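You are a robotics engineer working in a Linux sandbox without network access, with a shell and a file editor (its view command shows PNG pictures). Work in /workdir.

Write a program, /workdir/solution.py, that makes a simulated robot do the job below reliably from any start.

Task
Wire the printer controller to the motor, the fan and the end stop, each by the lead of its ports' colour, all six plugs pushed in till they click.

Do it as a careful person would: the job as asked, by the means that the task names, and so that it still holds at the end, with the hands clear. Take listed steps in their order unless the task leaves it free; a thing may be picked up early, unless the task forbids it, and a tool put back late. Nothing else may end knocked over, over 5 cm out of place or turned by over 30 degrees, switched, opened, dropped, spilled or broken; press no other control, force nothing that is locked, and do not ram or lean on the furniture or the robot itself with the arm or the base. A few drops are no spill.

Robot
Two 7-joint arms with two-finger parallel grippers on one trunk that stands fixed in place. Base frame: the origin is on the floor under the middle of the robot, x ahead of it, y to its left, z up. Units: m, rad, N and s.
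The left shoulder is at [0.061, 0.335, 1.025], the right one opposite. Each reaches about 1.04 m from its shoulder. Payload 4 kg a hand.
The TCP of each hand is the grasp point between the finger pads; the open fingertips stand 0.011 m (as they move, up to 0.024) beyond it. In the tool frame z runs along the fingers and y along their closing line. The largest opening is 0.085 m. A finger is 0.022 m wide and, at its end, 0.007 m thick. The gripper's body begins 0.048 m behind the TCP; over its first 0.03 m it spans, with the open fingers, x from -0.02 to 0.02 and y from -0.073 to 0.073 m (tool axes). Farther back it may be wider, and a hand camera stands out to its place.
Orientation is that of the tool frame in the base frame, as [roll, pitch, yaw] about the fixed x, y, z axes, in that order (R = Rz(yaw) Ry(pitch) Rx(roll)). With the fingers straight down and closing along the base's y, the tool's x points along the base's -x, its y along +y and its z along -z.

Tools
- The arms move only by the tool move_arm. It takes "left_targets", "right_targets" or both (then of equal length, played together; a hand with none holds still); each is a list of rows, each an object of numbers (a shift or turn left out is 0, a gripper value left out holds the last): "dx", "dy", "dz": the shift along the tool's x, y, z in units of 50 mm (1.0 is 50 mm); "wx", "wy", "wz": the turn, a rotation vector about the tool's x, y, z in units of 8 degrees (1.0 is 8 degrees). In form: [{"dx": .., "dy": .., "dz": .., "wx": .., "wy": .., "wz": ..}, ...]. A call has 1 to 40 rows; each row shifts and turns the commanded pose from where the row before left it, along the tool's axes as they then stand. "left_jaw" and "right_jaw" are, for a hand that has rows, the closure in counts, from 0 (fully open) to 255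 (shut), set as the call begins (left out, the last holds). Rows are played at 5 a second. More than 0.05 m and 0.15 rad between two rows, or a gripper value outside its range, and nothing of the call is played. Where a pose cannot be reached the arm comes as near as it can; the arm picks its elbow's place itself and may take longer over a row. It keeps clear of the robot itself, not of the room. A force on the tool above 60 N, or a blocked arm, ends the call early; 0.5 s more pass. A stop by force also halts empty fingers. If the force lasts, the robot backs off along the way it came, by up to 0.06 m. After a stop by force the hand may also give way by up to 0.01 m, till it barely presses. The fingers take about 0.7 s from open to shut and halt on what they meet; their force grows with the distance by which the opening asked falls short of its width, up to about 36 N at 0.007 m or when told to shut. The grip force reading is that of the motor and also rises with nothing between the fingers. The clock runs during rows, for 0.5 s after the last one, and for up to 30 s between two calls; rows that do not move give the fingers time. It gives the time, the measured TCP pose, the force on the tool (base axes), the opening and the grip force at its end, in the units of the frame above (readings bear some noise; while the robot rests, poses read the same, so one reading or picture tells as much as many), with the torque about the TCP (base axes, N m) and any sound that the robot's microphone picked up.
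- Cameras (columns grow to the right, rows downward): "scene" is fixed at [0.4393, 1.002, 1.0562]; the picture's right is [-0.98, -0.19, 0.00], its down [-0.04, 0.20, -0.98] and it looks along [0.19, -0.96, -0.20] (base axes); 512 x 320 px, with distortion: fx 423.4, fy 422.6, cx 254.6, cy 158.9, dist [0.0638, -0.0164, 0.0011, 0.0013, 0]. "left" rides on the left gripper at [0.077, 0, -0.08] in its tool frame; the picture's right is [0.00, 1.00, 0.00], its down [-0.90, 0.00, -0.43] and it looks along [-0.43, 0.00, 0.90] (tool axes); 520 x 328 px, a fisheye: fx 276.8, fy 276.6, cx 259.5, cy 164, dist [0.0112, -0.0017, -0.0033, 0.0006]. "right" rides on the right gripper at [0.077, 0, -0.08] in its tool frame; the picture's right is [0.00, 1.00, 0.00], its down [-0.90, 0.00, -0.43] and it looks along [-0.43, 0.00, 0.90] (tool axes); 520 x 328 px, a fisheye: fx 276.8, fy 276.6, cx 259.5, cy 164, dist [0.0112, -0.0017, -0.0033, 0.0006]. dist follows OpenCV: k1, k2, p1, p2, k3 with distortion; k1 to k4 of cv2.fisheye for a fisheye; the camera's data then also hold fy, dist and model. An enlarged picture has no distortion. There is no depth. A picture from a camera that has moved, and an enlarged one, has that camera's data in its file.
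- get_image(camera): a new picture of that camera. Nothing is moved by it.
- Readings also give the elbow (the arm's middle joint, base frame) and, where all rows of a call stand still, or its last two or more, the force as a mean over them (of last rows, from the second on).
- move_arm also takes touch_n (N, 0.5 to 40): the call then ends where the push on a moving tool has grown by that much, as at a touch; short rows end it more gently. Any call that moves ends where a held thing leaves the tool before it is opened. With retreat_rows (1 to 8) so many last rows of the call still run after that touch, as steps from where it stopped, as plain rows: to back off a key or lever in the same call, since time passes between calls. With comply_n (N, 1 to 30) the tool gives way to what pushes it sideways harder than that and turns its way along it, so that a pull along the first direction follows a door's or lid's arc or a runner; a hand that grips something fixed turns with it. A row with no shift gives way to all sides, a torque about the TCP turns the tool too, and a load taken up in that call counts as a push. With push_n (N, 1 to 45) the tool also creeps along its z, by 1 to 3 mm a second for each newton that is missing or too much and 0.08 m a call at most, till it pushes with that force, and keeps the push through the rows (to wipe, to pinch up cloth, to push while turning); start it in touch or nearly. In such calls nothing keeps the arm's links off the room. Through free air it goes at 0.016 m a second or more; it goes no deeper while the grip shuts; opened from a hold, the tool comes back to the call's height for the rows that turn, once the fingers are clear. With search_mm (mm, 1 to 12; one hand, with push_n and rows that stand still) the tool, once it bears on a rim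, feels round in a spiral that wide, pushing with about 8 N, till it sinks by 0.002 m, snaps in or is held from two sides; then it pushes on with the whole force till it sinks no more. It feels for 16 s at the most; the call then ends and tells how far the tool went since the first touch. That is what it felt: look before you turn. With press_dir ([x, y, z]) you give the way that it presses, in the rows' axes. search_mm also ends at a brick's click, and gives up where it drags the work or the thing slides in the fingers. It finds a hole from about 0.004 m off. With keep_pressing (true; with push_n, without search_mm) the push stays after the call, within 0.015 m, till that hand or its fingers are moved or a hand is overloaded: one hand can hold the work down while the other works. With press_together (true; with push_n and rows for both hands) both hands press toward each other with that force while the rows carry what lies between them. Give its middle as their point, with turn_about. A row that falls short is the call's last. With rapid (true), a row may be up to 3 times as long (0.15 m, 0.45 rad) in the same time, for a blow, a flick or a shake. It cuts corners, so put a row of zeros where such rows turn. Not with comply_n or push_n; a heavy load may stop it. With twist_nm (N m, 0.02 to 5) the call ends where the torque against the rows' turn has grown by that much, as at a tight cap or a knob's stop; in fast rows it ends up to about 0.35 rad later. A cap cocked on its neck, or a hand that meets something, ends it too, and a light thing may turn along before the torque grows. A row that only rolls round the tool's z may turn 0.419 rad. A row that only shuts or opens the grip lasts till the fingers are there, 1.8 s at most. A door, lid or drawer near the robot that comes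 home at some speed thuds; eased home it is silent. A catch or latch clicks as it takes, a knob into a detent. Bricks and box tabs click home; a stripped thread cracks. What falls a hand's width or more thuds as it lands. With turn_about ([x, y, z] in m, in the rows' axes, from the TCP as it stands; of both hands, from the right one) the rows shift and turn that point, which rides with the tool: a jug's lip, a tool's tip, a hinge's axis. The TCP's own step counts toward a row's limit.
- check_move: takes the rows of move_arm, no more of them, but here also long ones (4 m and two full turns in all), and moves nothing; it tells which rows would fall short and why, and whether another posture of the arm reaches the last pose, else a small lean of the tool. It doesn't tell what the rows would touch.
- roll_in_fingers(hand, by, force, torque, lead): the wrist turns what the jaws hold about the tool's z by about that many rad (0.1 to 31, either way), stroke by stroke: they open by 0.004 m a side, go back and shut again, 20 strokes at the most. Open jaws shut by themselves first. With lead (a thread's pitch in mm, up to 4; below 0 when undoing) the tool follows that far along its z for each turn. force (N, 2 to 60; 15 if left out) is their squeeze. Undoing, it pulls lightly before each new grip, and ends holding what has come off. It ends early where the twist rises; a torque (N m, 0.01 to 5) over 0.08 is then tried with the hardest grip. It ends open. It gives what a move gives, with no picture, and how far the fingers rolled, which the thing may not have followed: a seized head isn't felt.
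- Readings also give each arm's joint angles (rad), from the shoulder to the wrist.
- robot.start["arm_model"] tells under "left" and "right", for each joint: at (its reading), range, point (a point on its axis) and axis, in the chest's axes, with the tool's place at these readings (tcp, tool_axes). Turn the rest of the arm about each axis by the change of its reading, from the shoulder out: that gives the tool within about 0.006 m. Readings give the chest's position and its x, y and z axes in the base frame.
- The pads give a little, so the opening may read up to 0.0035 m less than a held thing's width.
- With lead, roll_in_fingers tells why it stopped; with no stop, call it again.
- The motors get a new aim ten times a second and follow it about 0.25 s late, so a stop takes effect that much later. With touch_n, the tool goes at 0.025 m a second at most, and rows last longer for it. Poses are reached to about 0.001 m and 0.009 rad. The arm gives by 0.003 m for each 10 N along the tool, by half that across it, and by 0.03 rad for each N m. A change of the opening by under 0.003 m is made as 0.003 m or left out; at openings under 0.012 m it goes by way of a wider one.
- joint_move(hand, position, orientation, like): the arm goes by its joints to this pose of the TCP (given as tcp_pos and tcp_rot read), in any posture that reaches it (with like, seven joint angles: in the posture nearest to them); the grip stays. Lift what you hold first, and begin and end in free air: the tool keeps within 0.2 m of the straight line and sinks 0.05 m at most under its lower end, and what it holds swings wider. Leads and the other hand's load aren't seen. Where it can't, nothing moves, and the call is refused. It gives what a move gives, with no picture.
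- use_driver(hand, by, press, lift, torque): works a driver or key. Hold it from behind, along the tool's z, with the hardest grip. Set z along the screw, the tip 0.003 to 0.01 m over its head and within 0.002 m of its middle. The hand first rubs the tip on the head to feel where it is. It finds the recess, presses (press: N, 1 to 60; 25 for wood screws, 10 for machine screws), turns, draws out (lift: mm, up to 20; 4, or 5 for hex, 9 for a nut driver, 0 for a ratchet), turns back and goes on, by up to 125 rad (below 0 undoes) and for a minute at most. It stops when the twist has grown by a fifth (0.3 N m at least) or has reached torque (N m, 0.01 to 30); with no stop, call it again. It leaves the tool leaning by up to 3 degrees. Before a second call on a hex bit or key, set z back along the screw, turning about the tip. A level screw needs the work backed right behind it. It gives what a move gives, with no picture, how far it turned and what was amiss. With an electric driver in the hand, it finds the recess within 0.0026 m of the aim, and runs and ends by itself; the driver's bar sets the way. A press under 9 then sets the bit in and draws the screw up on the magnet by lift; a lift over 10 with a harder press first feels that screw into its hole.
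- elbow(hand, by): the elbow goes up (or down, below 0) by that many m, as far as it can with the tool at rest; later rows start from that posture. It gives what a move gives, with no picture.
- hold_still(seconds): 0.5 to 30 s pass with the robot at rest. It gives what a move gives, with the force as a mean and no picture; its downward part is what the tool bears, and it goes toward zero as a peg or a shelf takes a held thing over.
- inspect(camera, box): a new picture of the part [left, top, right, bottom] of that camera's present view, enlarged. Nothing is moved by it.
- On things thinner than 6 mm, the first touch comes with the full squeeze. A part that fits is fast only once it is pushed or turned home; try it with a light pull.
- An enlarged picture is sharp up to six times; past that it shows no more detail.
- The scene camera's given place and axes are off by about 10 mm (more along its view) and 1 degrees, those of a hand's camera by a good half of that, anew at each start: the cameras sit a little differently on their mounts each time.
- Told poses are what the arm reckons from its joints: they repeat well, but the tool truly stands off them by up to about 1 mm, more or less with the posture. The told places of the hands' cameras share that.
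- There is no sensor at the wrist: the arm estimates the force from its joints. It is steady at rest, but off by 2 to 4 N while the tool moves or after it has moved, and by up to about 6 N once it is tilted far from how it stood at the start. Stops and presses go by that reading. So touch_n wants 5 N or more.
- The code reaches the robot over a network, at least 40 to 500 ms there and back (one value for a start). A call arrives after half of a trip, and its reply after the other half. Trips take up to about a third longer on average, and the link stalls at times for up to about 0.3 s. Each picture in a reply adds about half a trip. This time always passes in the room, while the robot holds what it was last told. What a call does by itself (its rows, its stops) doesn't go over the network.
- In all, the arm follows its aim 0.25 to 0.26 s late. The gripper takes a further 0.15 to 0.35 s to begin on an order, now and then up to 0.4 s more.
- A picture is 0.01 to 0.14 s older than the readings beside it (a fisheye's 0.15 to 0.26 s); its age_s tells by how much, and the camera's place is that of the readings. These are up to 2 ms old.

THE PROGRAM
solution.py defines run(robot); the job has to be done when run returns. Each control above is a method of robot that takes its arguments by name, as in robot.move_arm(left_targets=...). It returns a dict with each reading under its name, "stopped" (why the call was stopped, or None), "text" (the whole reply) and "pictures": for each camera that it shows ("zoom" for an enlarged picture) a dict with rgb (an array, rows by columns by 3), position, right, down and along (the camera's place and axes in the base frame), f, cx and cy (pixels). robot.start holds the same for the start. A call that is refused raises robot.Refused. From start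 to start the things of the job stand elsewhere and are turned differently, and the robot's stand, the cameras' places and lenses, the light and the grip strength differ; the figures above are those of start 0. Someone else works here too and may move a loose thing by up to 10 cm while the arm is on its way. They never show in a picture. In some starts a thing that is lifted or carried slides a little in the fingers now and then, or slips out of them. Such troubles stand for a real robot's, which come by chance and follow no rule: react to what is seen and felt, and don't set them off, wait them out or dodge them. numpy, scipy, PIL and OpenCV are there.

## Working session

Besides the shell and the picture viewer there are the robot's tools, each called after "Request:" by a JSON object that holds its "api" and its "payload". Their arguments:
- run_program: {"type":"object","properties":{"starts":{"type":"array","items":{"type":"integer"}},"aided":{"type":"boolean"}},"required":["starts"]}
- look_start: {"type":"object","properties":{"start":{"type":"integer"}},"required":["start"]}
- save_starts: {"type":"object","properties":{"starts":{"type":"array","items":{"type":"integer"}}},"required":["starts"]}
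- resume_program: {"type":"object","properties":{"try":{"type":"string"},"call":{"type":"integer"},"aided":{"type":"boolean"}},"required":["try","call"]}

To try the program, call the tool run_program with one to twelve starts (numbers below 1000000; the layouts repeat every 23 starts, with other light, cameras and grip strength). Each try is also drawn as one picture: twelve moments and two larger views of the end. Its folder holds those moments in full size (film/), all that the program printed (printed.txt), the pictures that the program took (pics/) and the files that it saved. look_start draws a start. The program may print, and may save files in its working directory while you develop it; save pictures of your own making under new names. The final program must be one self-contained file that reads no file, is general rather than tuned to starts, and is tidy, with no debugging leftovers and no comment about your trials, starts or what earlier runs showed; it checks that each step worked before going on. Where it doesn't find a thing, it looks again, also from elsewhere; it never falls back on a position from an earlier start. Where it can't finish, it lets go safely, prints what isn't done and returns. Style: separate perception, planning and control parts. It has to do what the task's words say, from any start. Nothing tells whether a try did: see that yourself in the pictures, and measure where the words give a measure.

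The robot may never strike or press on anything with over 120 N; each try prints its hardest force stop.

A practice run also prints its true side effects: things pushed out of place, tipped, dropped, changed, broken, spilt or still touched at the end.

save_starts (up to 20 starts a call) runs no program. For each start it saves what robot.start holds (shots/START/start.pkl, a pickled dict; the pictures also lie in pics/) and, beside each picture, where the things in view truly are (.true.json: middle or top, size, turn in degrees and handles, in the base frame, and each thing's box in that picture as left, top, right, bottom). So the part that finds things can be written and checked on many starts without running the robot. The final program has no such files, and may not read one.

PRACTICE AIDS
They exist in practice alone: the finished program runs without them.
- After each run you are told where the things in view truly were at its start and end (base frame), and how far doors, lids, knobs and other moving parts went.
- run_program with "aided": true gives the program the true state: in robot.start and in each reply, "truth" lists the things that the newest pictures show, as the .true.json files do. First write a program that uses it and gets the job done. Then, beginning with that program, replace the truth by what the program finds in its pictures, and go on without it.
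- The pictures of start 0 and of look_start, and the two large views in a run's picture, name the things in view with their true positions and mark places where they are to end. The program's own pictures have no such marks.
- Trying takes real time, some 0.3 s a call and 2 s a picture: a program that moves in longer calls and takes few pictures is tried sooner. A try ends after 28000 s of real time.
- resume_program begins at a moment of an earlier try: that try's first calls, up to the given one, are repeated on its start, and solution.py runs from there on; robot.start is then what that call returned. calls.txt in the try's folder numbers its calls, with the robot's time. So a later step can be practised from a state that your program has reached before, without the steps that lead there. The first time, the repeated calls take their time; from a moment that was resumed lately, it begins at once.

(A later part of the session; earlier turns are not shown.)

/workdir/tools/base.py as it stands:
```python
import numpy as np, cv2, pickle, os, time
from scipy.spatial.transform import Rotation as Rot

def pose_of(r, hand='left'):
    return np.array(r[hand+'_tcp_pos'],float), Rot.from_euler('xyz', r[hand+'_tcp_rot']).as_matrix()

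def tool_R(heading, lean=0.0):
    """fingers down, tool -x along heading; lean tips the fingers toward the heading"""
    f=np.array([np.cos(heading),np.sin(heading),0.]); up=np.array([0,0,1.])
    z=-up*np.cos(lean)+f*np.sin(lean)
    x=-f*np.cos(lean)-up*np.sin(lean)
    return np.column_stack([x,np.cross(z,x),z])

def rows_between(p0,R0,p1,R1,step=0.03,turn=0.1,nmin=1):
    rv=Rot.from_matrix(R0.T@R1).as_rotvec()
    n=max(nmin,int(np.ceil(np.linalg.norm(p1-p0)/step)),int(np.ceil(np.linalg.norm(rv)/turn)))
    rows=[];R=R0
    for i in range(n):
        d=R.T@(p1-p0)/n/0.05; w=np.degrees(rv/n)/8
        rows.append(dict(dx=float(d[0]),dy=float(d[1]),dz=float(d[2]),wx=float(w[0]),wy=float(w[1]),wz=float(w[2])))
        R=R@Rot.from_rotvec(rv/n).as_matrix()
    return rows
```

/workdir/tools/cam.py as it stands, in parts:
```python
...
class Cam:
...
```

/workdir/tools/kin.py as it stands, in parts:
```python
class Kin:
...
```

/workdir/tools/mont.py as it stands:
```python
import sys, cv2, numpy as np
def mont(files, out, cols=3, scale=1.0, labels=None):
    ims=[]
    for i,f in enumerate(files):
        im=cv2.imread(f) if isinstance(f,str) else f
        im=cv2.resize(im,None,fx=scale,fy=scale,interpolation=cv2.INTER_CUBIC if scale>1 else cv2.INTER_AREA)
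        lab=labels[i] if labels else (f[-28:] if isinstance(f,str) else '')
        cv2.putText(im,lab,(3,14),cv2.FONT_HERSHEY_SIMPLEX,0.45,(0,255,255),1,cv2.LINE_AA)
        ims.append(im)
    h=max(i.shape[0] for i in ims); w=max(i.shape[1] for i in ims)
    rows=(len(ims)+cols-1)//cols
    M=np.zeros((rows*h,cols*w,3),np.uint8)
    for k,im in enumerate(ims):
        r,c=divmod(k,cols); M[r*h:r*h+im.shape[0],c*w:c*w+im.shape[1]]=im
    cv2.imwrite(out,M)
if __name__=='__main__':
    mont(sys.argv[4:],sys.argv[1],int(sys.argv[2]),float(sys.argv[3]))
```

Request:
{"api": "run_program", "payload": {"starts": [2]}}

```text
start 2: the program ran to its end; ended at 48 s after 9 calls; force stops 0; side effects: none; picture: runs/005_start2/film.png
truly, at the start (base frame, m): blue lead middle [0.622, 0.479, 0.743]; blue plug middle [0.722, 0.517, 0.745], turned -98.0 degrees; blue plug middle [0.709, 0.417, 0.745], turned -98.0 degrees; red lead middle [0.602, 0.312, 0.743]; red plug middle [0.702, 0.35, 0.745], turned -97.0 degrees; red plug middle [0.69, 0.251, 0.745], turned -97.0 degrees; yellow lead middle [0.566, 0.082, 0.743]; yellow plug middle [0.673, 0.107, 0.745], turned -107.0 degrees; yellow plug middle [0.641, 0.002, 0.745], turned -107.0 degrees; two way terminal block middle [0.558, -0.2, 0.75], turned -82.0 degrees; red stepper driver middle [0.638, -0.05, 0.751], turned -94.0 degrees; purple stepper driver middle [0.638, -0.105, 0.751], turned -78.0 degrees; four way terminal block middle [0.558, -0.26, 0.75], turned -96.0 degrees; purple stepper driver middle [0.698, -0.05, 0.751], turned -99.0 degrees; purple stepper driver middle [0.698, -0.105, 0.751], turned -84.0 degrees
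truly, at the end (base frame, m): blue lead middle [0.622, 0.479, 0.743]; blue plug middle [0.722, 0.517, 0.745], turned -98.0 degrees; blue plug middle [0.709, 0.417, 0.745], turned -98.0 degrees; red lead middle [0.602, 0.312, 0.743]; red plug middle [0.702, 0.35, 0.745], turned -97.0 degrees; red plug middle [0.69, 0.251, 0.745], turned -97.0 degrees; yellow lead middle [0.566, 0.082, 0.743]; yellow plug middle [0.673, 0.107, 0.745], turned -107.0 degrees; yellow plug middle [0.641, 0.002, 0.745], turned -107.0 degrees; two way terminal block middle [0.558, -0.2, 0.75], turned -82.0 degrees; red stepper driver middle [0.638, -0.05, 0.751], turned -94.0 degrees; purple stepper driver middle [0.638, -0.105, 0.751], turned -78.0 degrees; four way terminal block middle [0.558, -0.26, 0.75], turned -96.0 degrees; purple stepper driver middle [0.698, -0.05, 0.751], turned -99.0 degrees; purple stepper driver middle [0.698, -0.105, 0.751], turned -84.0 degrees
left joints allow a turn about the tool's z of: [2.967, -3.316]
MOVE [0.7, 0.0, 0.82]
clock: 23.6
left_tcp_pos: [0.6826, 0.0582, 0.8486]
left_tcp_rot: [3.14, 0.267, -2.672]
left_force: [-0.1, -1.6, 0.5]
left_joint angles: [0.78, 1.004, 0.654, 1.044, 2.761, -1.054, -0.742]
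left_elbow: [0.3179, 0.0829, 1.247]
left hand out of reach, approached as far as the arm can: row 9 (row 9: the arm would meet the other arm; short by 0.01 m and 0.017 rad)
left joints allow a turn about the tool's z of: [3.84, 0.0]
MOVE [0.7, 0.5, 0.82]
clock: 27.3
left_tcp_pos: [0.6987, 0.4998, 0.8163]
left_tcp_rot: [-3.136, 0.263, 2.545]
left_force: [0.9, -1.1, -0.4]
left_joint angles: [-0.279, 0.942, 0.178, 1.157, 2.688, -0.949, 1.22]
left_elbow: [0.3858, 0.429, 1.2709]
left joints allow a turn about the tool's z of: [1.92, -4.538]
MOVE [0.7, 0.5, 0.82]
clock: 30.6
left_tcp_pos: [0.7003, 0.5005, 0.8216]
left_tcp_rot: [-3.142, 0.263, -2.536]
left_force: [2.2, -0.6, 0.5]
left_joint angles: [0.105, 0.948, 0.649, 1.286, 2.557, -0.833, 0.002]
left_elbow: [0.403, 0.3009, 1.267]
left joints allow a turn about the tool's z of: [3.316, -3.316]
MOVE [0.7, 0.0, 0.82]
clock: 34.8
left_tcp_pos: [0.6983, -0.0, 0.8195]
left_tcp_rot: [3.136, 0.26, 2.532]
left_force: [1.9, -0.5, -0.9]
left_joint angles: [0.625, 1.018, 0.393, 1.016, 2.677, -0.923, 0.396]
left_elbow: [0.355, 0.1252, 1.244]
left joints allow a turn about the tool's z of: [2.793, -1.571]
MOVE [0.5, 0.2, 0.92]
clock: 39.9
left_tcp_pos: [0.4984, 0.2002, 0.9194]
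left_tcp_rot: [-3.14, 0.253, -1.567]
left_force: [0.0, -1.1, 0.1]
left_joint angles: [1.122, 0.822, 1.239, 1.609, 2.597, -1.25, -1.401]
left_elbow: [0.204, 0.0532, 1.3069]
left joints allow a turn about the tool's z of: [4.887, -0.698]
MOVE [0.78, 0.3, 0.92]
clock: 43.4
left_tcp_pos: [0.7606, 0.2929, 0.9197]
left_tcp_rot: [-3.136, 0.264, -1.571]
left_force: [2.3, 0.3, 1.3]
left_joint angles: [0.197, 1.278, 1.068, 0.056, 2.36, -1.861, -1.642]
left_elbow: [0.458, 0.259, 1.141]
left hand out of reach, approached as far as the arm can: row 10 (row 10: joint 4 at its end (1 is at the shoulder); short by 0.021 m and 0.0 rad)
left joints allow a turn about the tool's z of: [4.538, -1.396]
MOVE [0.5, 0.3, 0.92]
clock: 47.7
left_tcp_pos: [0.5001, 0.3002, 0.9199]
left_tcp_rot: [3.14, 0.262, 3.136]
left_force: [0.7, -2.2, 0.0]
left_joint angles: [0.744, 0.384, 0.874, 2.011, 2.635, -0.668, 0.428]
left_elbow: [0.184, 0.2261, 1.4129]
left joints allow a turn about the tool's z of: [2.967, -4.014]
```

```bash
cd /workdir; grep -vE "^(left_force|left_tcp_rot|clock)" $(ls -d runs/* | tail -1)/printed.txt
```

```text
[ 0.675  0.389  1.173  1.527 -0.36   1.463 -2.632] [ 0.675       0.389       1.173       1.527       2.78159265 -1.463
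  0.50959265] [0.47087642 0.38109993 1.06670891] [0.4706 0.3808 1.0663]
left_tcp_pos: [0.4704, 0.381, 1.0662]
left_joint angles: [0.663, 0.386, 1.152, 1.524, 2.789, -1.464, 0.496]
left_elbow: [0.195, 0.237, 1.413]
MOVE [0.62, 0.28, 0.95]
left_tcp_pos: [0.6204, 0.2793, 0.9499]
left_joint angles: [0.686, 0.649, 0.976, 1.564, 2.464, -0.991, 0.443]
left_elbow: [0.2652, 0.1729, 1.357]
left joints allow a turn about the tool's z of: [2.967, -3.316]
MOVE [0.7, 0.0, 0.82]
left_tcp_pos: [0.6826, 0.0582, 0.8486]
left_joint angles: [0.78, 1.004, 0.654, 1.044, 2.761, -1.054, -0.742]
left_elbow: [0.3179, 0.0829, 1.247]
left hand out of reach, approached as far as the arm can: row 9 (row 9: the arm would meet the other arm; short by 0.01 m and 0.017 rad)
left joints allow a turn about the tool's z of: [3.84, 0.0]
MOVE [0.7, 0.5, 0.82]
left_tcp_pos: [0.6987, 0.4998, 0.8163]
left_joint angles: [-0.279, 0.942, 0.178, 1.157, 2.688, -0.949, 1.22]
left_elbow: [0.3858, 0.429, 1.2709]
left joints allow a turn about the tool's z of: [1.92, -4.538]
MOVE [0.7, 0.5, 0.82]
left_tcp_pos: [0.7003, 0.5005, 0.8216]
left_joint angles: [0.105, 0.948, 0.649, 1.286, 2.557, -0.833, 0.002]
left_elbow: [0.403, 0.3009, 1.267]
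left joints allow a turn about the tool's z of: [3.316, -3.316]
MOVE [0.7, 0.0, 0.82]
left_tcp_pos: [0.6983, -0.0, 0.8195]
left_joint angles: [0.625, 1.018, 0.393, 1.016, 2.677, -0.923, 0.396]
left_elbow: [0.355, 0.1252, 1.244]
left joints allow a turn about the tool's z of: [2.793, -1.571]
MOVE [0.5, 0.2, 0.92]
left_tcp_pos: [0.4984, 0.2002, 0.9194]
left_joint angles: [1.122, 0.822, 1.239, 1.609, 2.597, -1.25, -1.401]
left_elbow: [0.204, 0.0532, 1.3069]
left joints allow a turn about the tool's z of: [4.887, -0.698]
MOVE [0.78, 0.3, 0.92]
left_tcp_pos: [0.7606, 0.2929, 0.9197]
left_joint angles: [0.197, 1.278, 1.068, 0.056, 2.36, -1.861, -1.642]
left_elbow: [0.458, 0.259, 1.141]
left hand out of reach, approached as far as the arm can: row 10 (row 10: joint 4 at its end (1 is at the shoulder); short by 0.021 m and 0.0 rad)
left joints allow a turn about the tool's z of: [4.538, -1.396]
MOVE [0.5, 0.3, 0.92]
left_tcp_pos: [0.5001, 0.3002, 0.9199]
left_joint angles: [0.744, 0.384, 0.874, 2.011, 2.635, -0.668, 0.428]
left_elbow: [0.184, 0.2261, 1.4129]
left joints allow a turn about the tool's z of: [2.967, -4.014]
```

```bash
cd /workdir; cat runs/005_start2/calls.txt | head -3; python3 tools/mont.py view/a.png 4 0.6 runs/005_start2/film/*.png
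cat tools/base.py tools/kin.py > solution.py; cat >> solution.py <<'EOF'

def run(robot):
    log=[]
    r=robot.start
    out=open('out.txt','w')
    def brief(r):
        print('\n'.join(l for l in r['text'].split('\n') if not l.startswith(('right','chest','left_opening','left_finger','left_wrist','left_elbow','left joints'))),file=out)
    def go(p,R,**kw):
        nonlocal r
        p0,R0=pose_of(r)
        r=robot.move_arm(left_targets=rows_between(p0,R0,np.array(p,float),R)+[{}]*2,**kw)
        print('MOVE',p,file=out); brief(r)
        return r
    def pic():
        q=robot.get_image(camera='left')
        log.append((dict(q['pictures']),pose_of(r)))
        return q['pictures']['left']
    def zoomat(c,P,half):
        o=c['position'];R=np.array([c['right'],c['down'],c['along']])
        v=R@(np.array(P)-o); n=(v[:2]/v[2]).reshape(1,1,2)
        u=cv2.fisheye.distortPoints(n,np.array([[c['f'],0,c['cx']],[0,c['fy'],c['cy']],[0,0,1.]]),np.array(c['dist'])).ravel()
        q=robot.inspect(camera='left',box=[int(u[0]-half),int(u[1]-half),int(u[0]+half),int(u[1]+half)])
        log.append((dict(q['pictures']),pose_of(r)))
    p,R=pose_of(r,'right')
    r=robot.move_arm(right_targets=rows_between(p,R,np.array([0.36,-0.33,1.05]),R))
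    q=np.array(r['left_joint angles']); p,R=pose_of(r)
    f=q.copy(); f[4]+=np.pi; f[5]*=-1; f[6]+=np.pi
    f=(f+np.pi)%(2*np.pi)-np.pi
    r=robot.joint_move(hand='left',position=r['left_tcp_pos'],orientation=r['left_tcp_rot'],like=f.tolist())
    go([0.62,0.28,0.95],tool_R(0,np.radians(15)))
    ports=[[0.745,0.332,0.771],[0.745,0.282,0.771],[0.745,0.232,0.771]]
    for p,h,l in [([0.71,0.283,0.79],0,25),([0.68,0.36,0.80],-0.6,10),([0.68,0.2,0.80],0.6,20),([0.66,0.28,0.85],0,0),([0.62,0.28,0.79],0,35)]:
        go(p,tool_R(h,np.radians(l)))
        c=pic()
        for P in ports: zoomat(c,P,45)
        zoomat(c,[0.702,0.35,0.745],45)
    go([0.62,0.35,0.85],tool_R(0,np.radians(0)))
    for p,h,l in [([0.68,0.417,0.785],0,0),([0.67,0.43,0.79],1.45,20),([0.69,0.52,0.80],2.3,15)]:
        go(p,tool_R(h,np.radians(l)))
        c=pic()
        zoomat(c,[0.709,0.417,0.745],45)
        zoomat(c,[0.722,0.517,0.745],45)
    go([0.62,0.35,0.9],tool_R(1,np.radians(0)))
    pickle.dump(log,open('log.pkl','wb'))
EOF
```

```text
1 17.1 s joint_move
2 19.4 s move_arm
3 23.6 s move_arm
```

View /workdir/view/a.png

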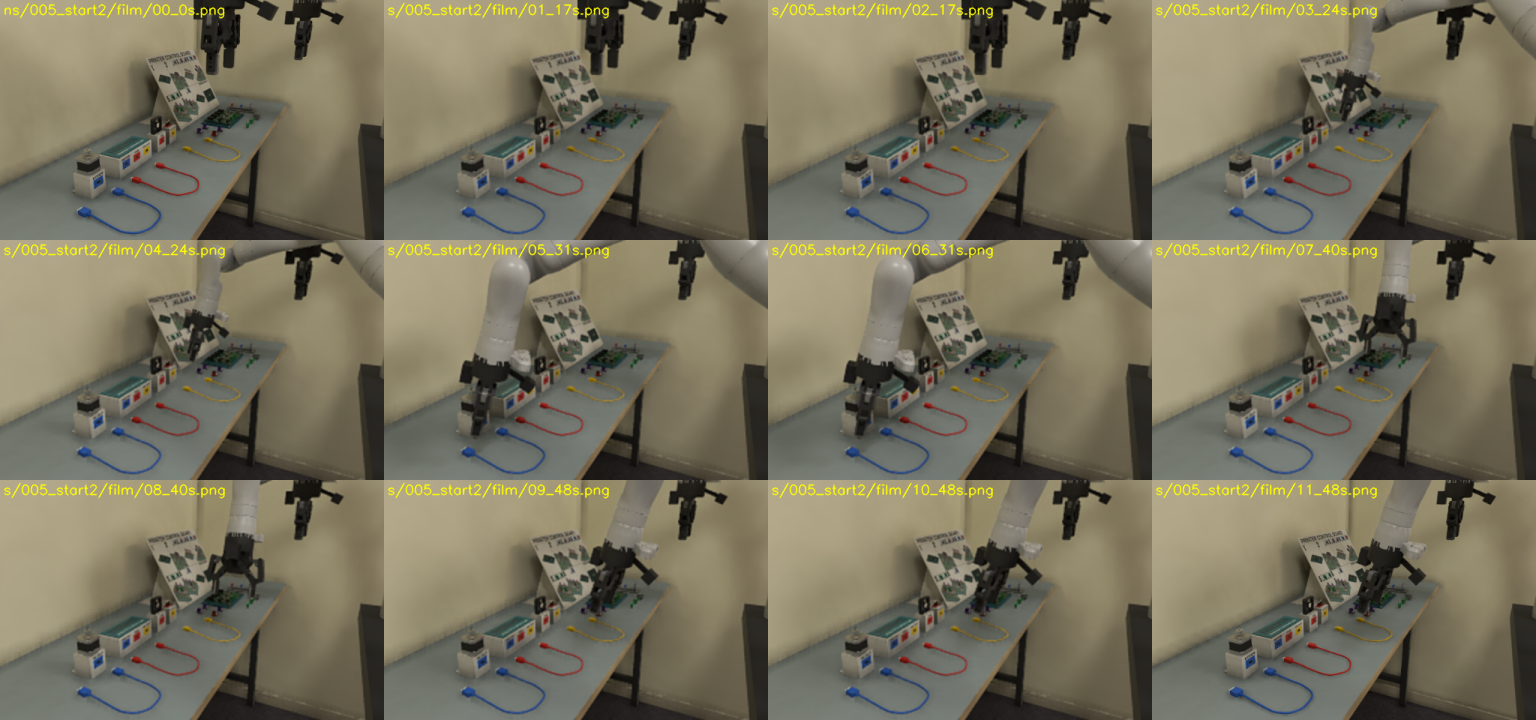

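```bash
cd /workdir; sed -i 's/(\[0.69,0.52,0.80\],2.3,15)/([0.69,0.60,0.80],2.3,15)/; s/zoomat(c,\[0.709,0.417,0.745\],45)/if h<2: zoomat(c,[0.709,0.417,0.745],45)/' solution.py
```

```text
(no output)
```

Request:
{"api": "run_program", "payload": {"starts": [2]}}

```text
start 2: the program crashed; ended at 32 s after 13 calls; force stops 0; side effects: none; picture: runs/006_start2/film.png
truly, at the start (base frame, m): blue lead middle [0.622, 0.479, 0.743]; blue plug middle [0.722, 0.517, 0.745], turned -98.0 degrees; blue plug middle [0.709, 0.417, 0.745], turned -98.0 degrees; red lead middle [0.602, 0.312, 0.743]; red plug middle [0.702, 0.35, 0.745], turned -97.0 degrees; red plug middle [0.69, 0.251, 0.745], turned -97.0 degrees; yellow lead middle [0.566, 0.082, 0.743]; yellow plug middle [0.673, 0.107, 0.745], turned -107.0 degrees; yellow plug middle [0.641, 0.002, 0.745], turned -107.0 degrees; two way terminal block middle [0.558, -0.2, 0.75], turned -82.0 degrees; red stepper driver middle [0.638, -0.05, 0.751], turned -94.0 degrees; purple stepper driver middle [0.638, -0.105, 0.751], turned -78.0 degrees; four way terminal block middle [0.558, -0.26, 0.75], turned -96.0 degrees; purple stepper driver middle [0.698, -0.05, 0.751], turned -99.0 degrees; purple stepper driver middle [0.698, -0.105, 0.751], turned -84.0 degrees
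truly, at the end (base frame, m): blue lead middle [0.622, 0.479, 0.743]; blue plug middle [0.722, 0.517, 0.745], turned -98.0 degrees; blue plug middle [0.709, 0.417, 0.745], turned -98.0 degrees; red lead middle [0.602, 0.312, 0.743]; red plug middle [0.702, 0.35, 0.745], turned -97.0 degrees; red plug middle [0.69, 0.251, 0.745], turned -97.0 degrees; yellow lead middle [0.566, 0.082, 0.743]; yellow plug middle [0.673, 0.107, 0.745], turned -107.0 degrees; yellow plug middle [0.641, 0.002, 0.745], turned -107.0 degrees; finned heat sink middle [0.558, -0.335, 0.748], turned -85.0 degrees; four way terminal block middle [0.558, -0.26, 0.75], turned -96.0 degrees; two way terminal block middle [0.558, -0.2, 0.75], turned -82.0 degrees; purple stepper driver middle [0.698, -0.05, 0.751], turned -99.0 degrees; red stepper driver middle [0.638, -0.05, 0.751], turned -94.0 degrees
Traceback (most recent call last):
  File "solution.py", line 84, in run
    for P in ports: zoomat(c,P,45)
                    ~~~~~~^^^^^^^^
  File "solution.py", line 71, in zoomat
    q=robot.inspect(camera='left',box=[int(u[0]-half),int(u[1]-half),int(u[0]+half),int(u[1]+half)])
Refused: 342 is not a number from 0 to 328
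```

```bash
cd /workdir; sed -i "s/        q=robot.inspect(camera='left',box=\[int(u/        u=np.clip(u,half,np.array([520,328])-half)\n&/" solution.py; grep -n -B2 inspect solution.py
```

```text
70-        u=cv2.fisheye.distortPoints(n,np.array([[c['f'],0,c['cx']],[0,c['fy'],c['cy']],[0,0,1.]]),np.array(c['dist'])).ravel()
71-        u=np.clip(u,half,np.array([520,328])-half)
72:        q=robot.inspect(camera='left',box=[int(u[0]-half),int(u[1]-half),int(u[0]+half),int(u[1]+half)])
```

Request:
{"api": "run_program", "payload": {"starts": [2]}}

```text
start 2: the program ran to its end; ended at 66 s after 46 calls; force stops 0; side effects: none; picture: runs/007_start2/film.png
truly, at the start (base frame, m): blue lead middle [0.622, 0.479, 0.743]; blue plug middle [0.722, 0.517, 0.745], turned -98.0 degrees; blue plug middle [0.709, 0.417, 0.745], turned -98.0 degrees; red lead middle [0.602, 0.312, 0.743]; red plug middle [0.702, 0.35, 0.745], turned -97.0 degrees; red plug middle [0.69, 0.251, 0.745], turned -97.0 degrees; yellow lead middle [0.566, 0.082, 0.743]; yellow plug middle [0.673, 0.107, 0.745], turned -107.0 degrees; yellow plug middle [0.641, 0.002, 0.745], turned -107.0 degrees; two way terminal block middle [0.558, -0.2, 0.75], turned -82.0 degrees; red stepper driver middle [0.638, -0.05, 0.751], turned -94.0 degrees; purple stepper driver middle [0.638, -0.105, 0.751], turned -78.0 degrees; four way terminal block middle [0.558, -0.26, 0.75], turned -96.0 degrees; purple stepper driver middle [0.698, -0.05, 0.751], turned -99.0 degrees; purple stepper driver middle [0.698, -0.105, 0.751], turned -84.0 degrees
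truly, at the end (base frame, m): blue lead middle [0.622, 0.479, 0.743]; blue plug middle [0.722, 0.517, 0.745], turned -98.0 degrees; blue plug middle [0.709, 0.417, 0.745], turned -98.0 degrees; red lead middle [0.602, 0.312, 0.743]; red plug middle [0.702, 0.35, 0.745], turned -97.0 degrees; red plug middle [0.69, 0.251, 0.745], turned -97.0 degrees; yellow lead middle [0.566, 0.082, 0.743]; yellow plug middle [0.673, 0.107, 0.745], turned -107.0 degrees; yellow plug middle [0.641, 0.002, 0.745], turned -107.0 degrees; finned heat sink middle [0.558, -0.335, 0.748], turned -85.0 degrees; four way terminal block middle [0.558, -0.26, 0.75], turned -96.0 degrees; two way terminal block middle [0.558, -0.2, 0.75], turned -82.0 degrees; red stepper driver middle [0.638, -0.05, 0.751], turned -94.0 degrees; purple stepper driver middle [0.698, -0.05, 0.751], turned -99.0 degrees
```

```bash
cd /workdir; d=$(ls -d runs/* | tail -1); ls $d/pics/*zoom.png | wc -l;  python3 tools/mont.py view/a.png 4 0.75 $(ls $d/pics/*zoom.png | sed -n '1,4p;17,28p'); cat $d/out.txt | grep -E "MOVE|tcp_pos|reach"
```

```text
25
MOVE [0.62, 0.28, 0.95]
left_tcp_pos: [0.6188, 0.2796, 0.9491]
MOVE [0.71, 0.283, 0.79]
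left_tcp_pos: [0.7099, 0.2835, 0.7897]
MOVE [0.68, 0.36, 0.8]
left_tcp_pos: [0.6798, 0.3598, 0.8008]
MOVE [0.68, 0.2, 0.8]
left_tcp_pos: [0.6797, 0.1997, 0.7995]
MOVE [0.66, 0.28, 0.85]
left_tcp_pos: [0.6599, 0.2801, 0.85]
MOVE [0.62, 0.28, 0.79]
left_tcp_pos: [0.6196, 0.2802, 0.7897]
MOVE [0.62, 0.35, 0.85]
left_tcp_pos: [0.6205, 0.3506, 0.8495]
MOVE [0.68, 0.417, 0.785]
left_tcp_pos: [0.6799, 0.4164, 0.7853]
MOVE [0.67, 0.43, 0.79]
left_tcp_pos: [0.6694, 0.4301, 0.7901]
MOVE [0.69, 0.6, 0.8]
left_tcp_pos: [0.6896, 0.6001, 0.8008]
MOVE [0.62, 0.35, 0.9]
left_tcp_pos: [0.6204, 0.3498, 0.9001]
```

View /workdir/view/a.png

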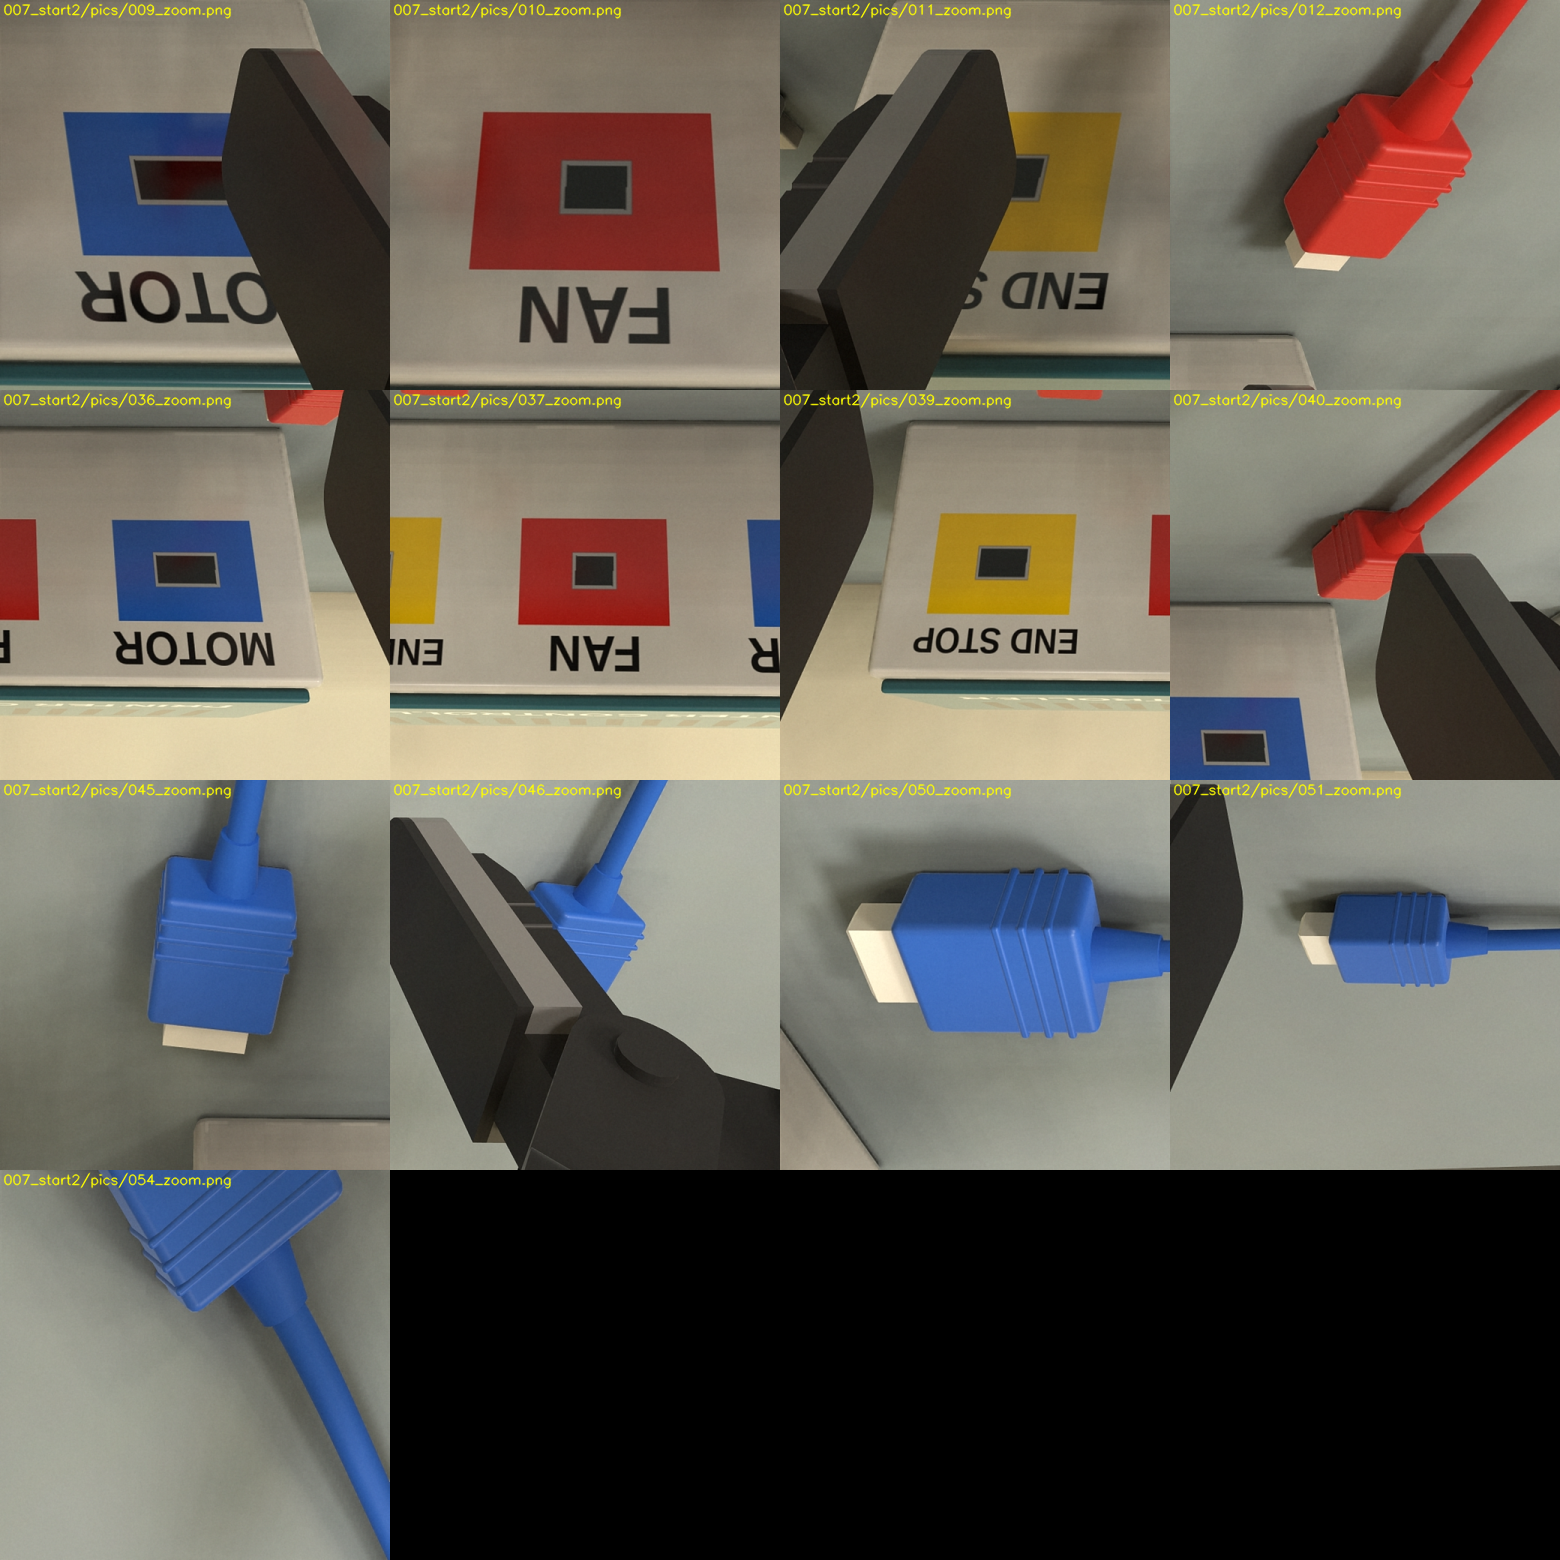

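```bash
cd /workdir; cat > tools/ba0.py <<'EOF'
import sys; sys.path.insert(0,'tools')
from cam import *
import pickle
from scipy.optimize import least_squares
from scipy.spatial.transform import Rotation as Rot
from scipy.ndimage import map_coordinates
np.set_printoptions(precision=4,suppress=True,linewidth=150)
log=pickle.load(open('runs/007_start2/log.pkl','rb'))
def mask(rgb,c):
    hsv=cv2.cvtColor(rgb,cv2.COLOR_RGB2HSV);h,s,v=[hsv[...,i].astype(int) for i in range(3)]
    return dict(b=(h>98)&(h<130)&(s>110),r=((h<9)|(h>170))&(s>130),y=(h>15)&(h<32)&(s>170))[c]&(v>40)
def quad(rgb,cnt):
    q=cv2.approxPolyDP(cnt,0.02*cv2.arcLength(cnt,True),True).reshape(-1,2).astype(float)
    if len(q)!=4: return None
    L=[];f=rgb.astype(np.float32)**2.2
    for i in range(4):
        a,b=q[i],q[(i+1)%4];t=(b-a)/np.linalg.norm(b-a);n=np.array([-t[1],t[0]])
        S=a+np.linspace(.1,.9,30)[:,None]*(b-a);o=np.arange(-4,4.01,.5)
        G=S[:,None]+o[None,:,None]*n
        V=np.stack([map_coordinates(f[...,k],[G[...,1],G[...,0]],order=1) for k in range(3)],-1)**(1/2.2)
        d=V[:,-1]-V[:,0];w=((V-V[:,:1])*d[:,None]).sum(-1)/(d*d).sum(-1)[:,None]
        e=4-np.trapezoid(w,o,axis=1);E=S+e[:,None]*n
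        m=E.mean(0);u,s,vt=np.linalg.svd(E-m)
        if s[1]/np.sqrt(30)>0.3: return None
        L.append(np.r_[vt[1],-vt[1]@m])
    C=np.array([np.cross(L[i-1],L[i]) for i in range(4)]);return C[:,:2]/C[:,2:]
obs=[]
P0=dict(b=[0.745,0.332,0.771],r=[0.745,0.282,0.771],y=[0.745,0.232,0.771])
def corners(P,w=.032,h=.022,yaw=0):
    s=np.array([-np.sin(yaw),np.cos(yaw),0]);return np.array([np.array(P)+a*w/2*s+[0,0,b*h/2] for a,b in((-1,-1),(1,-1),(1,1),(-1,1))])
for k,(pic,(p,R)) in enumerate(log[:25]):
    if 'zoom' not in pic: continue
    c=Cam(pic['zoom'])
    for col in 'bry':
        pr=c.proj(corners(P0[col]))
        cs,_=cv2.findContours(mask(c.rgb,col).astype(np.uint8),cv2.RETR_EXTERNAL,cv2.CHAIN_APPROX_NONE)
        for cnt in cs:
            if cv2.contourArea(cnt)<2000 or cnt.min()<3 or cnt.max()>516: continue
            q=quad(c.rgb,cnt)
            if q is None or np.linalg.norm(q.mean(0)-pr.mean(0))>150: continue
            q=q[[np.argmin(np.linalg.norm((q-q.mean(0))-(x-pr.mean(0)),axis=1)) for x in pr]]
            obs.append((k,c,col,q,p,R))
print([(o[0],o[2]) for o in obs])
for o in obs[::3]: print(o[0], o[5].T@(o[1].o-o[4]), o[1].R@o[5][:,2], o[1].K[0,0])
def proj(c,x,P):
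    v=(P-c.o)@c.R.T-x[:3]; v=v@Rot.from_rotvec(x[3:6]).as_matrix()
    return v[:,:2]/v[:,2:]*c.K[0,0]*(1+x[6])+c.K[:2,2]
def res(x,fw):
    out=[]
    for k,c,col,q,p,R in obs:
        i='bry'.index(col)
        out.append((proj(c,x,corners(x[10+3*i:13+3*i],x[7],x[8],x[9]))-q).ravel()/c.K[0,0]*0.13*1000)
    return np.r_[np.concatenate(out),x[:3]/0.005*0.1,x[3:6]/0.01*0.1,x[6]*fw]
for fw in (1e4,1):
    x0=np.r_[np.zeros(7),.032,.022,0,P0['b'],P0['r'],P0['y']]
    s=least_squares(res,x0,args=(fw,),x_scale=1e-3)
    print(s.x*1000); r=s.fun[:-7].reshape(-1,4,2); print(r.std(), [(o[0],r[i].mean(0).round(2).tolist()) for i,o in enumerate(obs)])
    if fw>1: pickle.dump(s.x,open('view/x.pkl','wb'))
EOF
python3 tools/ba0.py
```

```text
[(2, 'r'), (6, 'b'), (7, 'r'), (8, 'y'), (11, 'b'), (12, 'r'), (13, 'y'), (16, 'b'), (17, 'r'), (18, 'y'), (21, 'b'), (22, 'r'), (23, 'y')]
2 [ 0.0764  0.0004 -0.0804] [ 0.0007 -0.4304  0.9026] 1437.4
8 [ 0.0769  0.0005 -0.0803] [ 0.001  -0.4307  0.9025] 1138.2
13 [ 0.0763 -0.0002 -0.0805] [ 0.0003 -0.4297  0.903 ] 1361.9
18 [ 0.0768  0.0003 -0.0804] [ 0.0007 -0.4301  0.9028] 1303.1
23 [ 0.076   0.0003 -0.0801] [ 0.0015 -0.4307  0.9025] 1307.6
[ -0.7302   4.2668  -0.5309  -0.5987 -12.729   -2.692   -0.      32.1334  22.1     -0.0272 748.6258 330.2114 774.5568 748.7087 280.1069 774.5089
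 748.5881 230.1195 774.6175]
0.0272629786213207 [(2, [0.0, -0.02]), (6, [0.01, 0.02]), (7, [0.0, 0.02]), (8, [-0.04, -0.04]), (11, [-0.0, -0.03]), (12, [0.01, -0.02]), (13, [-0.01, 0.01]), (16, [-0.0, -0.02]), (17, [-0.03, 0.0]), (18, [-0.01, 0.04]), (21, [0.01, 0.03]), (22, [0.03, 0.03]), (23, [0.04, -0.01])]
[ -0.7332   4.2836  -0.3471  -0.2294 -12.7503  -2.6996  -1.3087  32.142   22.0999   0.0015 748.6057 330.2242 774.5252 748.695  280.1033 774.474
 748.5702 230.0993 774.5867]
0.027185477558237792 [(2, [0.0, -0.02]), (6, [0.01, 0.02]), (7, [0.0, 0.02]), (8, [-0.04, -0.04]), (11, [-0.0, -0.03]), (12, [0.01, -0.02]), (13, [-0.01, 0.01]), (16, [-0.01, -0.02]), (17, [-0.03, 0.0]), (18, [-0.01, 0.04]), (21, [0.01, 0.03]), (22, [0.03, 0.03]), (23, [0.04, -0.01])]
```

```bash
cd /workdir; cat > tools/meas.py <<'EOF'
import sys; sys.path.insert(0,'tools')
from cam import *
from mont import mont
import pickle
from scipy.spatial.transform import Rotation as Rot
log=pickle.load(open('runs/007_start2/log.pkl','rb')); x=pickle.load(open('view/x.pkl','rb'))
def cal(p):
    c=Cam(p); c.o=c.o+x[:3]@c.R; c.R=Rot.from_rotvec(x[3:6]).as_matrix().T@c.R; return c
def rect(c,O,u,v,w,h,s=10):
    a,b=np.meshgrid((np.arange(w*s)/s-w/2)*1e-3,(np.arange(h*s)/s-h/2)*1e-3)
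    P=np.array(O)+a[...,None]*u+b[...,None]*v
    uv=c.proj(P.reshape(-1,3)).reshape(h*s,w*s,2).astype(np.float32)
    im=cv2.remap(c.rgb[...,::-1].copy(),uv[...,0],uv[...,1],cv2.INTER_LINEAR)
    for k in range(-w//2,w//2+1):
        X=int((k+w/2)*s); cv2.line(im,(X,h*s-(14 if k%5==0 else 6)),(X,h*s),(0,255,255),1)
        if k%5==0: cv2.line(im,(X,0),(X,h*s),(0,255,255) if k==0 else (200,200,200),1)
    for k in range(-h//2,h//2+1):
        Y=int((k+h/2)*s); cv2.line(im,(0,Y),(14 if k%5==0 else 6,Y),(0,255,255),1)
    return im
h=np.radians(-7.6);u=np.array([np.cos(h),np.sin(h),0]);v=np.array([np.sin(h),-np.cos(h),0])
Z=[i for i,l in enumerate(log) if 'zoom' in l[0]]
ims=[]
for i in (Z[20],Z[22]):
    for z in (0.751,0.7485,0.7455):
        ims.append(rect(cal(log[i][0]['zoom']),[0.709,0.417,z],u,v,52,26))
for i,k in ((21,0),(2,1),(23,2)):
    ims.append(rect(cal(log[i][0]['zoom']),x[10+3*k:13+3*k],np.array([0,-1.,0]),np.array([0,0,-1.]),20,10,26))
mont(ims,'view/a.png',3)
EOF
python3 tools/meas.py
```

```text
(no output)
```

View /workdir/view/a.png

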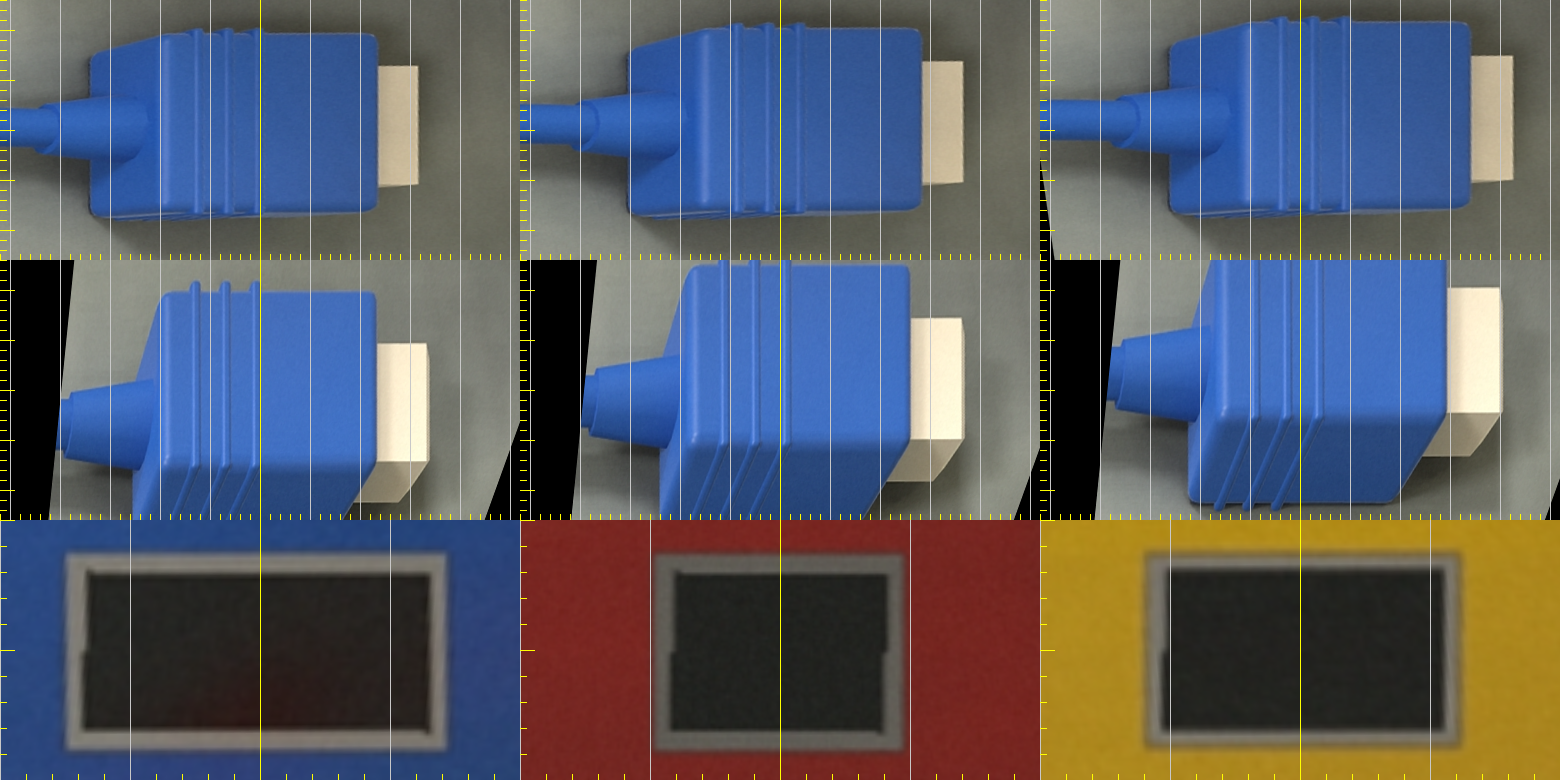

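```bash
cd /workdir; cat > tools/exp.py <<'EOF'
class X:
    def __init__(s,robot):
        s.robot=robot; s.r=robot.start; s.log=[]; s.out=open('out.txt','w'); s.K=Kin(s.r) if 'arm_model' in s.r else None
    def say(s,*a): print(*a,file=s.out,flush=True)
    def line(s,tag=''):
        r=s.r
        extra=[l for l in r['text'].split('\n') if not l.startswith(('right','chest','left_','clock','left joints'))]
        s.say(tag,'t',r['clock'],'p',(np.array(r['left_tcp_pos'])*1000).round(1).tolist(),'rot',np.degrees(r['left_tcp_rot']).round(1).tolist(),'F',r['left_force'],'o',r['left_opening'],r['left_finger_force'],r['stopped'] or '',*extra)
    def go(s,p,R,tag='',settle=2,step=0.03,turn=0.1,**kw):
        p0,R0=pose_of(s.r)
        s.r=s.robot.move_arm(left_targets=rows_between(p0,R0,np.array(p,float),R,step,turn)+[{}]*settle,**kw); s.line(tag)
    def by(s,d,tag='',n=1,settle=2,**kw):
        p0,R0=pose_of(s.r)
        s.r=s.robot.move_arm(left_targets=rows_between(p0,R0,p0+np.array(d),R0,nmin=n)+[{}]*settle,**kw); s.line(tag)
    def jaw(s,c,n=5):
        s.r=s.robot.move_arm(left_targets=[{}]*n,left_jaw=c); s.line('jaw %d'%c)
    def pic(s):
        q=s.robot.get_image(camera='left'); s.log.append((dict(q['pictures']),pose_of(s.r))); s.c=q['pictures']['left']; return s.c
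    def zoom(s,P,half=45):
        c=s.pic()
        o=c['position'];R=np.array([c['right'],c['down'],c['along']])
        v=R@(np.array(P)-o); n=(v[:2]/v[2]).reshape(1,1,2)
        u=cv2.fisheye.distortPoints(n,np.array([[c['f'],0,c['cx']],[0,c['fy'],c['cy']],[0,0,1.]]),np.array(c['dist'])).ravel()
        u=np.clip(u,half,np.array([520,328])-half)
        q=s.robot.inspect(camera='left',box=[int(u[0]-half),int(u[1]-half),int(u[0]+half),int(u[1]+half)])
        s.log.append((dict(q['pictures']),pose_of(s.r))); pickle.dump(s.log,open('log.pkl','wb'))
    def prep(s):
        r=s.r;p,R=pose_of(r,'right')
        r=s.robot.move_arm(right_targets=rows_between(p,R,np.array([0.36,-0.33,1.05]),R))
        f=np.array(r['left_joint angles']); f[4]+=np.pi; f[5]*=-1; f[6]+=np.pi
        f=(f+np.pi)%(2*np.pi)-np.pi
        s.r=s.robot.joint_move(hand='left',position=r['left_tcp_pos'],orientation=r['left_tcp_rot'],like=f.tolist())
EOF
cat > e.py <<'EOF'
def run(robot):
    x=X(robot); x.prep()
    th=np.radians(12); h=np.radians(-6.7); f=np.array([np.cos(h),np.sin(h),0])
    R=tool_R(h,th)
    x.go([0.66,0.30,0.80],tool_R(0,0),left_jaw=170)
    x.pic()
    for i in range(2):
        x.r=robot.hold_still(seconds=0.5); x.line('still'); c=x.pic(); p,Rm=pose_of(x.r); x.say(Rm.T@(c['position']-p))
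    x.go([0.66,0.30,0.77],tool_R(0,0))
    x.by([0,0,-0.012],'touch',n=12,touch_n=5,settle=0)
    x.r=robot.hold_still(seconds=0.5); x.line('still')
    x.by([0,0,0.001],'up');x.by([0,0,0.001],'up');x.by([0,0,0.001],'up');x.by([0,0,0.03],'up')
    front=np.array([0.702,0.35,0.7455])+0.0115*f
    tip=front-0.016*f; tip[2]=0.74+0.001+0.011*np.sin(th)
    tcp=tip-0.024*R[:,2]
    x.go(tcp+[0,0,0.03],R); x.go(tcp,R,step=0.01); x.go(tcp,R)
    x.zoom(front)
    x.jaw(255)
    p,Rg=pose_of(x.r); off=Rg.T@(front-p)
    x.zoom(front)
    x.by([-0.01,0,0.03],n=3); p,Rm=pose_of(x.r); x.zoom(p+Rm@off)
    R=tool_R(0,th); port=np.array([0.7487,0.2801,0.7745])
    x.go(port-[0.02,0,0]-R@off,R); x.go(port-[0.009,0,0]-R@off,R,step=0.004); x.go(port-[0.009,0,0]-R@off,R)
    x.zoom(port-[0.009,0,0])
    x.say('seated tcp would be',port-R@off)
    for i in range(16):
        x.by([0.001,0,0],'push')
        if x.r['left_force'][0]<-40: break
    x.zoom(port)
    for i in range(22):
        x.by([-0.001,0,0],'pull')
    x.zoom(port)
EOF
mk(){ cat tools/base.py tools/kin.py tools/exp.py e.py > solution.py; }; mk
```

```text
(no output)
```

Request:
{"api": "run_program", "payload": {"starts": [2]}}

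```text
start 2: the program ran to its end; ended at 108 s after 73 calls; force stops 0; side effects: wr fan lead a is still touched; picture: runs/008_start2/film.png
truly, at the start (base frame, m): blue lead middle [0.622, 0.479, 0.743]; blue plug middle [0.722, 0.517, 0.745], turned -98.0 degrees; blue plug middle [0.709, 0.417, 0.745], turned -98.0 degrees; red lead middle [0.602, 0.312, 0.743]; red plug middle [0.702, 0.35, 0.745], turned -97.0 degrees; red plug middle [0.69, 0.251, 0.745], turned -97.0 degrees; yellow lead middle [0.566, 0.082, 0.743]; yellow plug middle [0.673, 0.107, 0.745], turned -107.0 degrees; yellow plug middle [0.641, 0.002, 0.745], turned -107.0 degrees; two way terminal block middle [0.558, -0.2, 0.75], turned -82.0 degrees; red stepper driver middle [0.638, -0.05, 0.751], turned -94.0 degrees; purple stepper driver middle [0.638, -0.105, 0.751], turned -78.0 degrees; four way terminal block middle [0.558, -0.26, 0.75], turned -96.0 degrees; purple stepper driver middle [0.698, -0.05, 0.751], turned -99.0 degrees; purple stepper driver middle [0.698, -0.105, 0.751], turned -84.0 degrees
truly, at the end (base frame, m): blue lead middle [0.622, 0.479, 0.743]; blue plug middle [0.722, 0.517, 0.745], turned -98.0 degrees; blue plug middle [0.709, 0.417, 0.745], turned -98.0 degrees; red lead middle [0.615, 0.263, 0.752]; red plug middle [0.722, 0.28, 0.775], turned -90.0 degrees; red plug middle [0.691, 0.248, 0.745], turned -69.0 degrees; yellow lead middle [0.566, 0.082, 0.743]; yellow plug middle [0.673, 0.107, 0.745], turned -107.0 degrees; yellow plug middle [0.641, 0.002, 0.745], turned -107.0 degrees; purple stepper driver middle [0.698, -0.05, 0.751], turned -99.0 degrees; red stepper driver middle [0.638, -0.05, 0.751], turned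 -94.0 degrees; finned heat sink middle [0.558, -0.335, 0.748], turned -85.0 degrees; four way terminal block middle [0.558, -0.26, 0.75], turned -96.0 degrees; two way terminal block middle [0.558, -0.2, 0.75], turned -82.0 degrees; purple stepper driver middle [0.698, -0.105, 0.751], turned -84.0 degrees; purple stepper driver middle [0.638, -0.105, 0.751], turned -78.0 degrees
```

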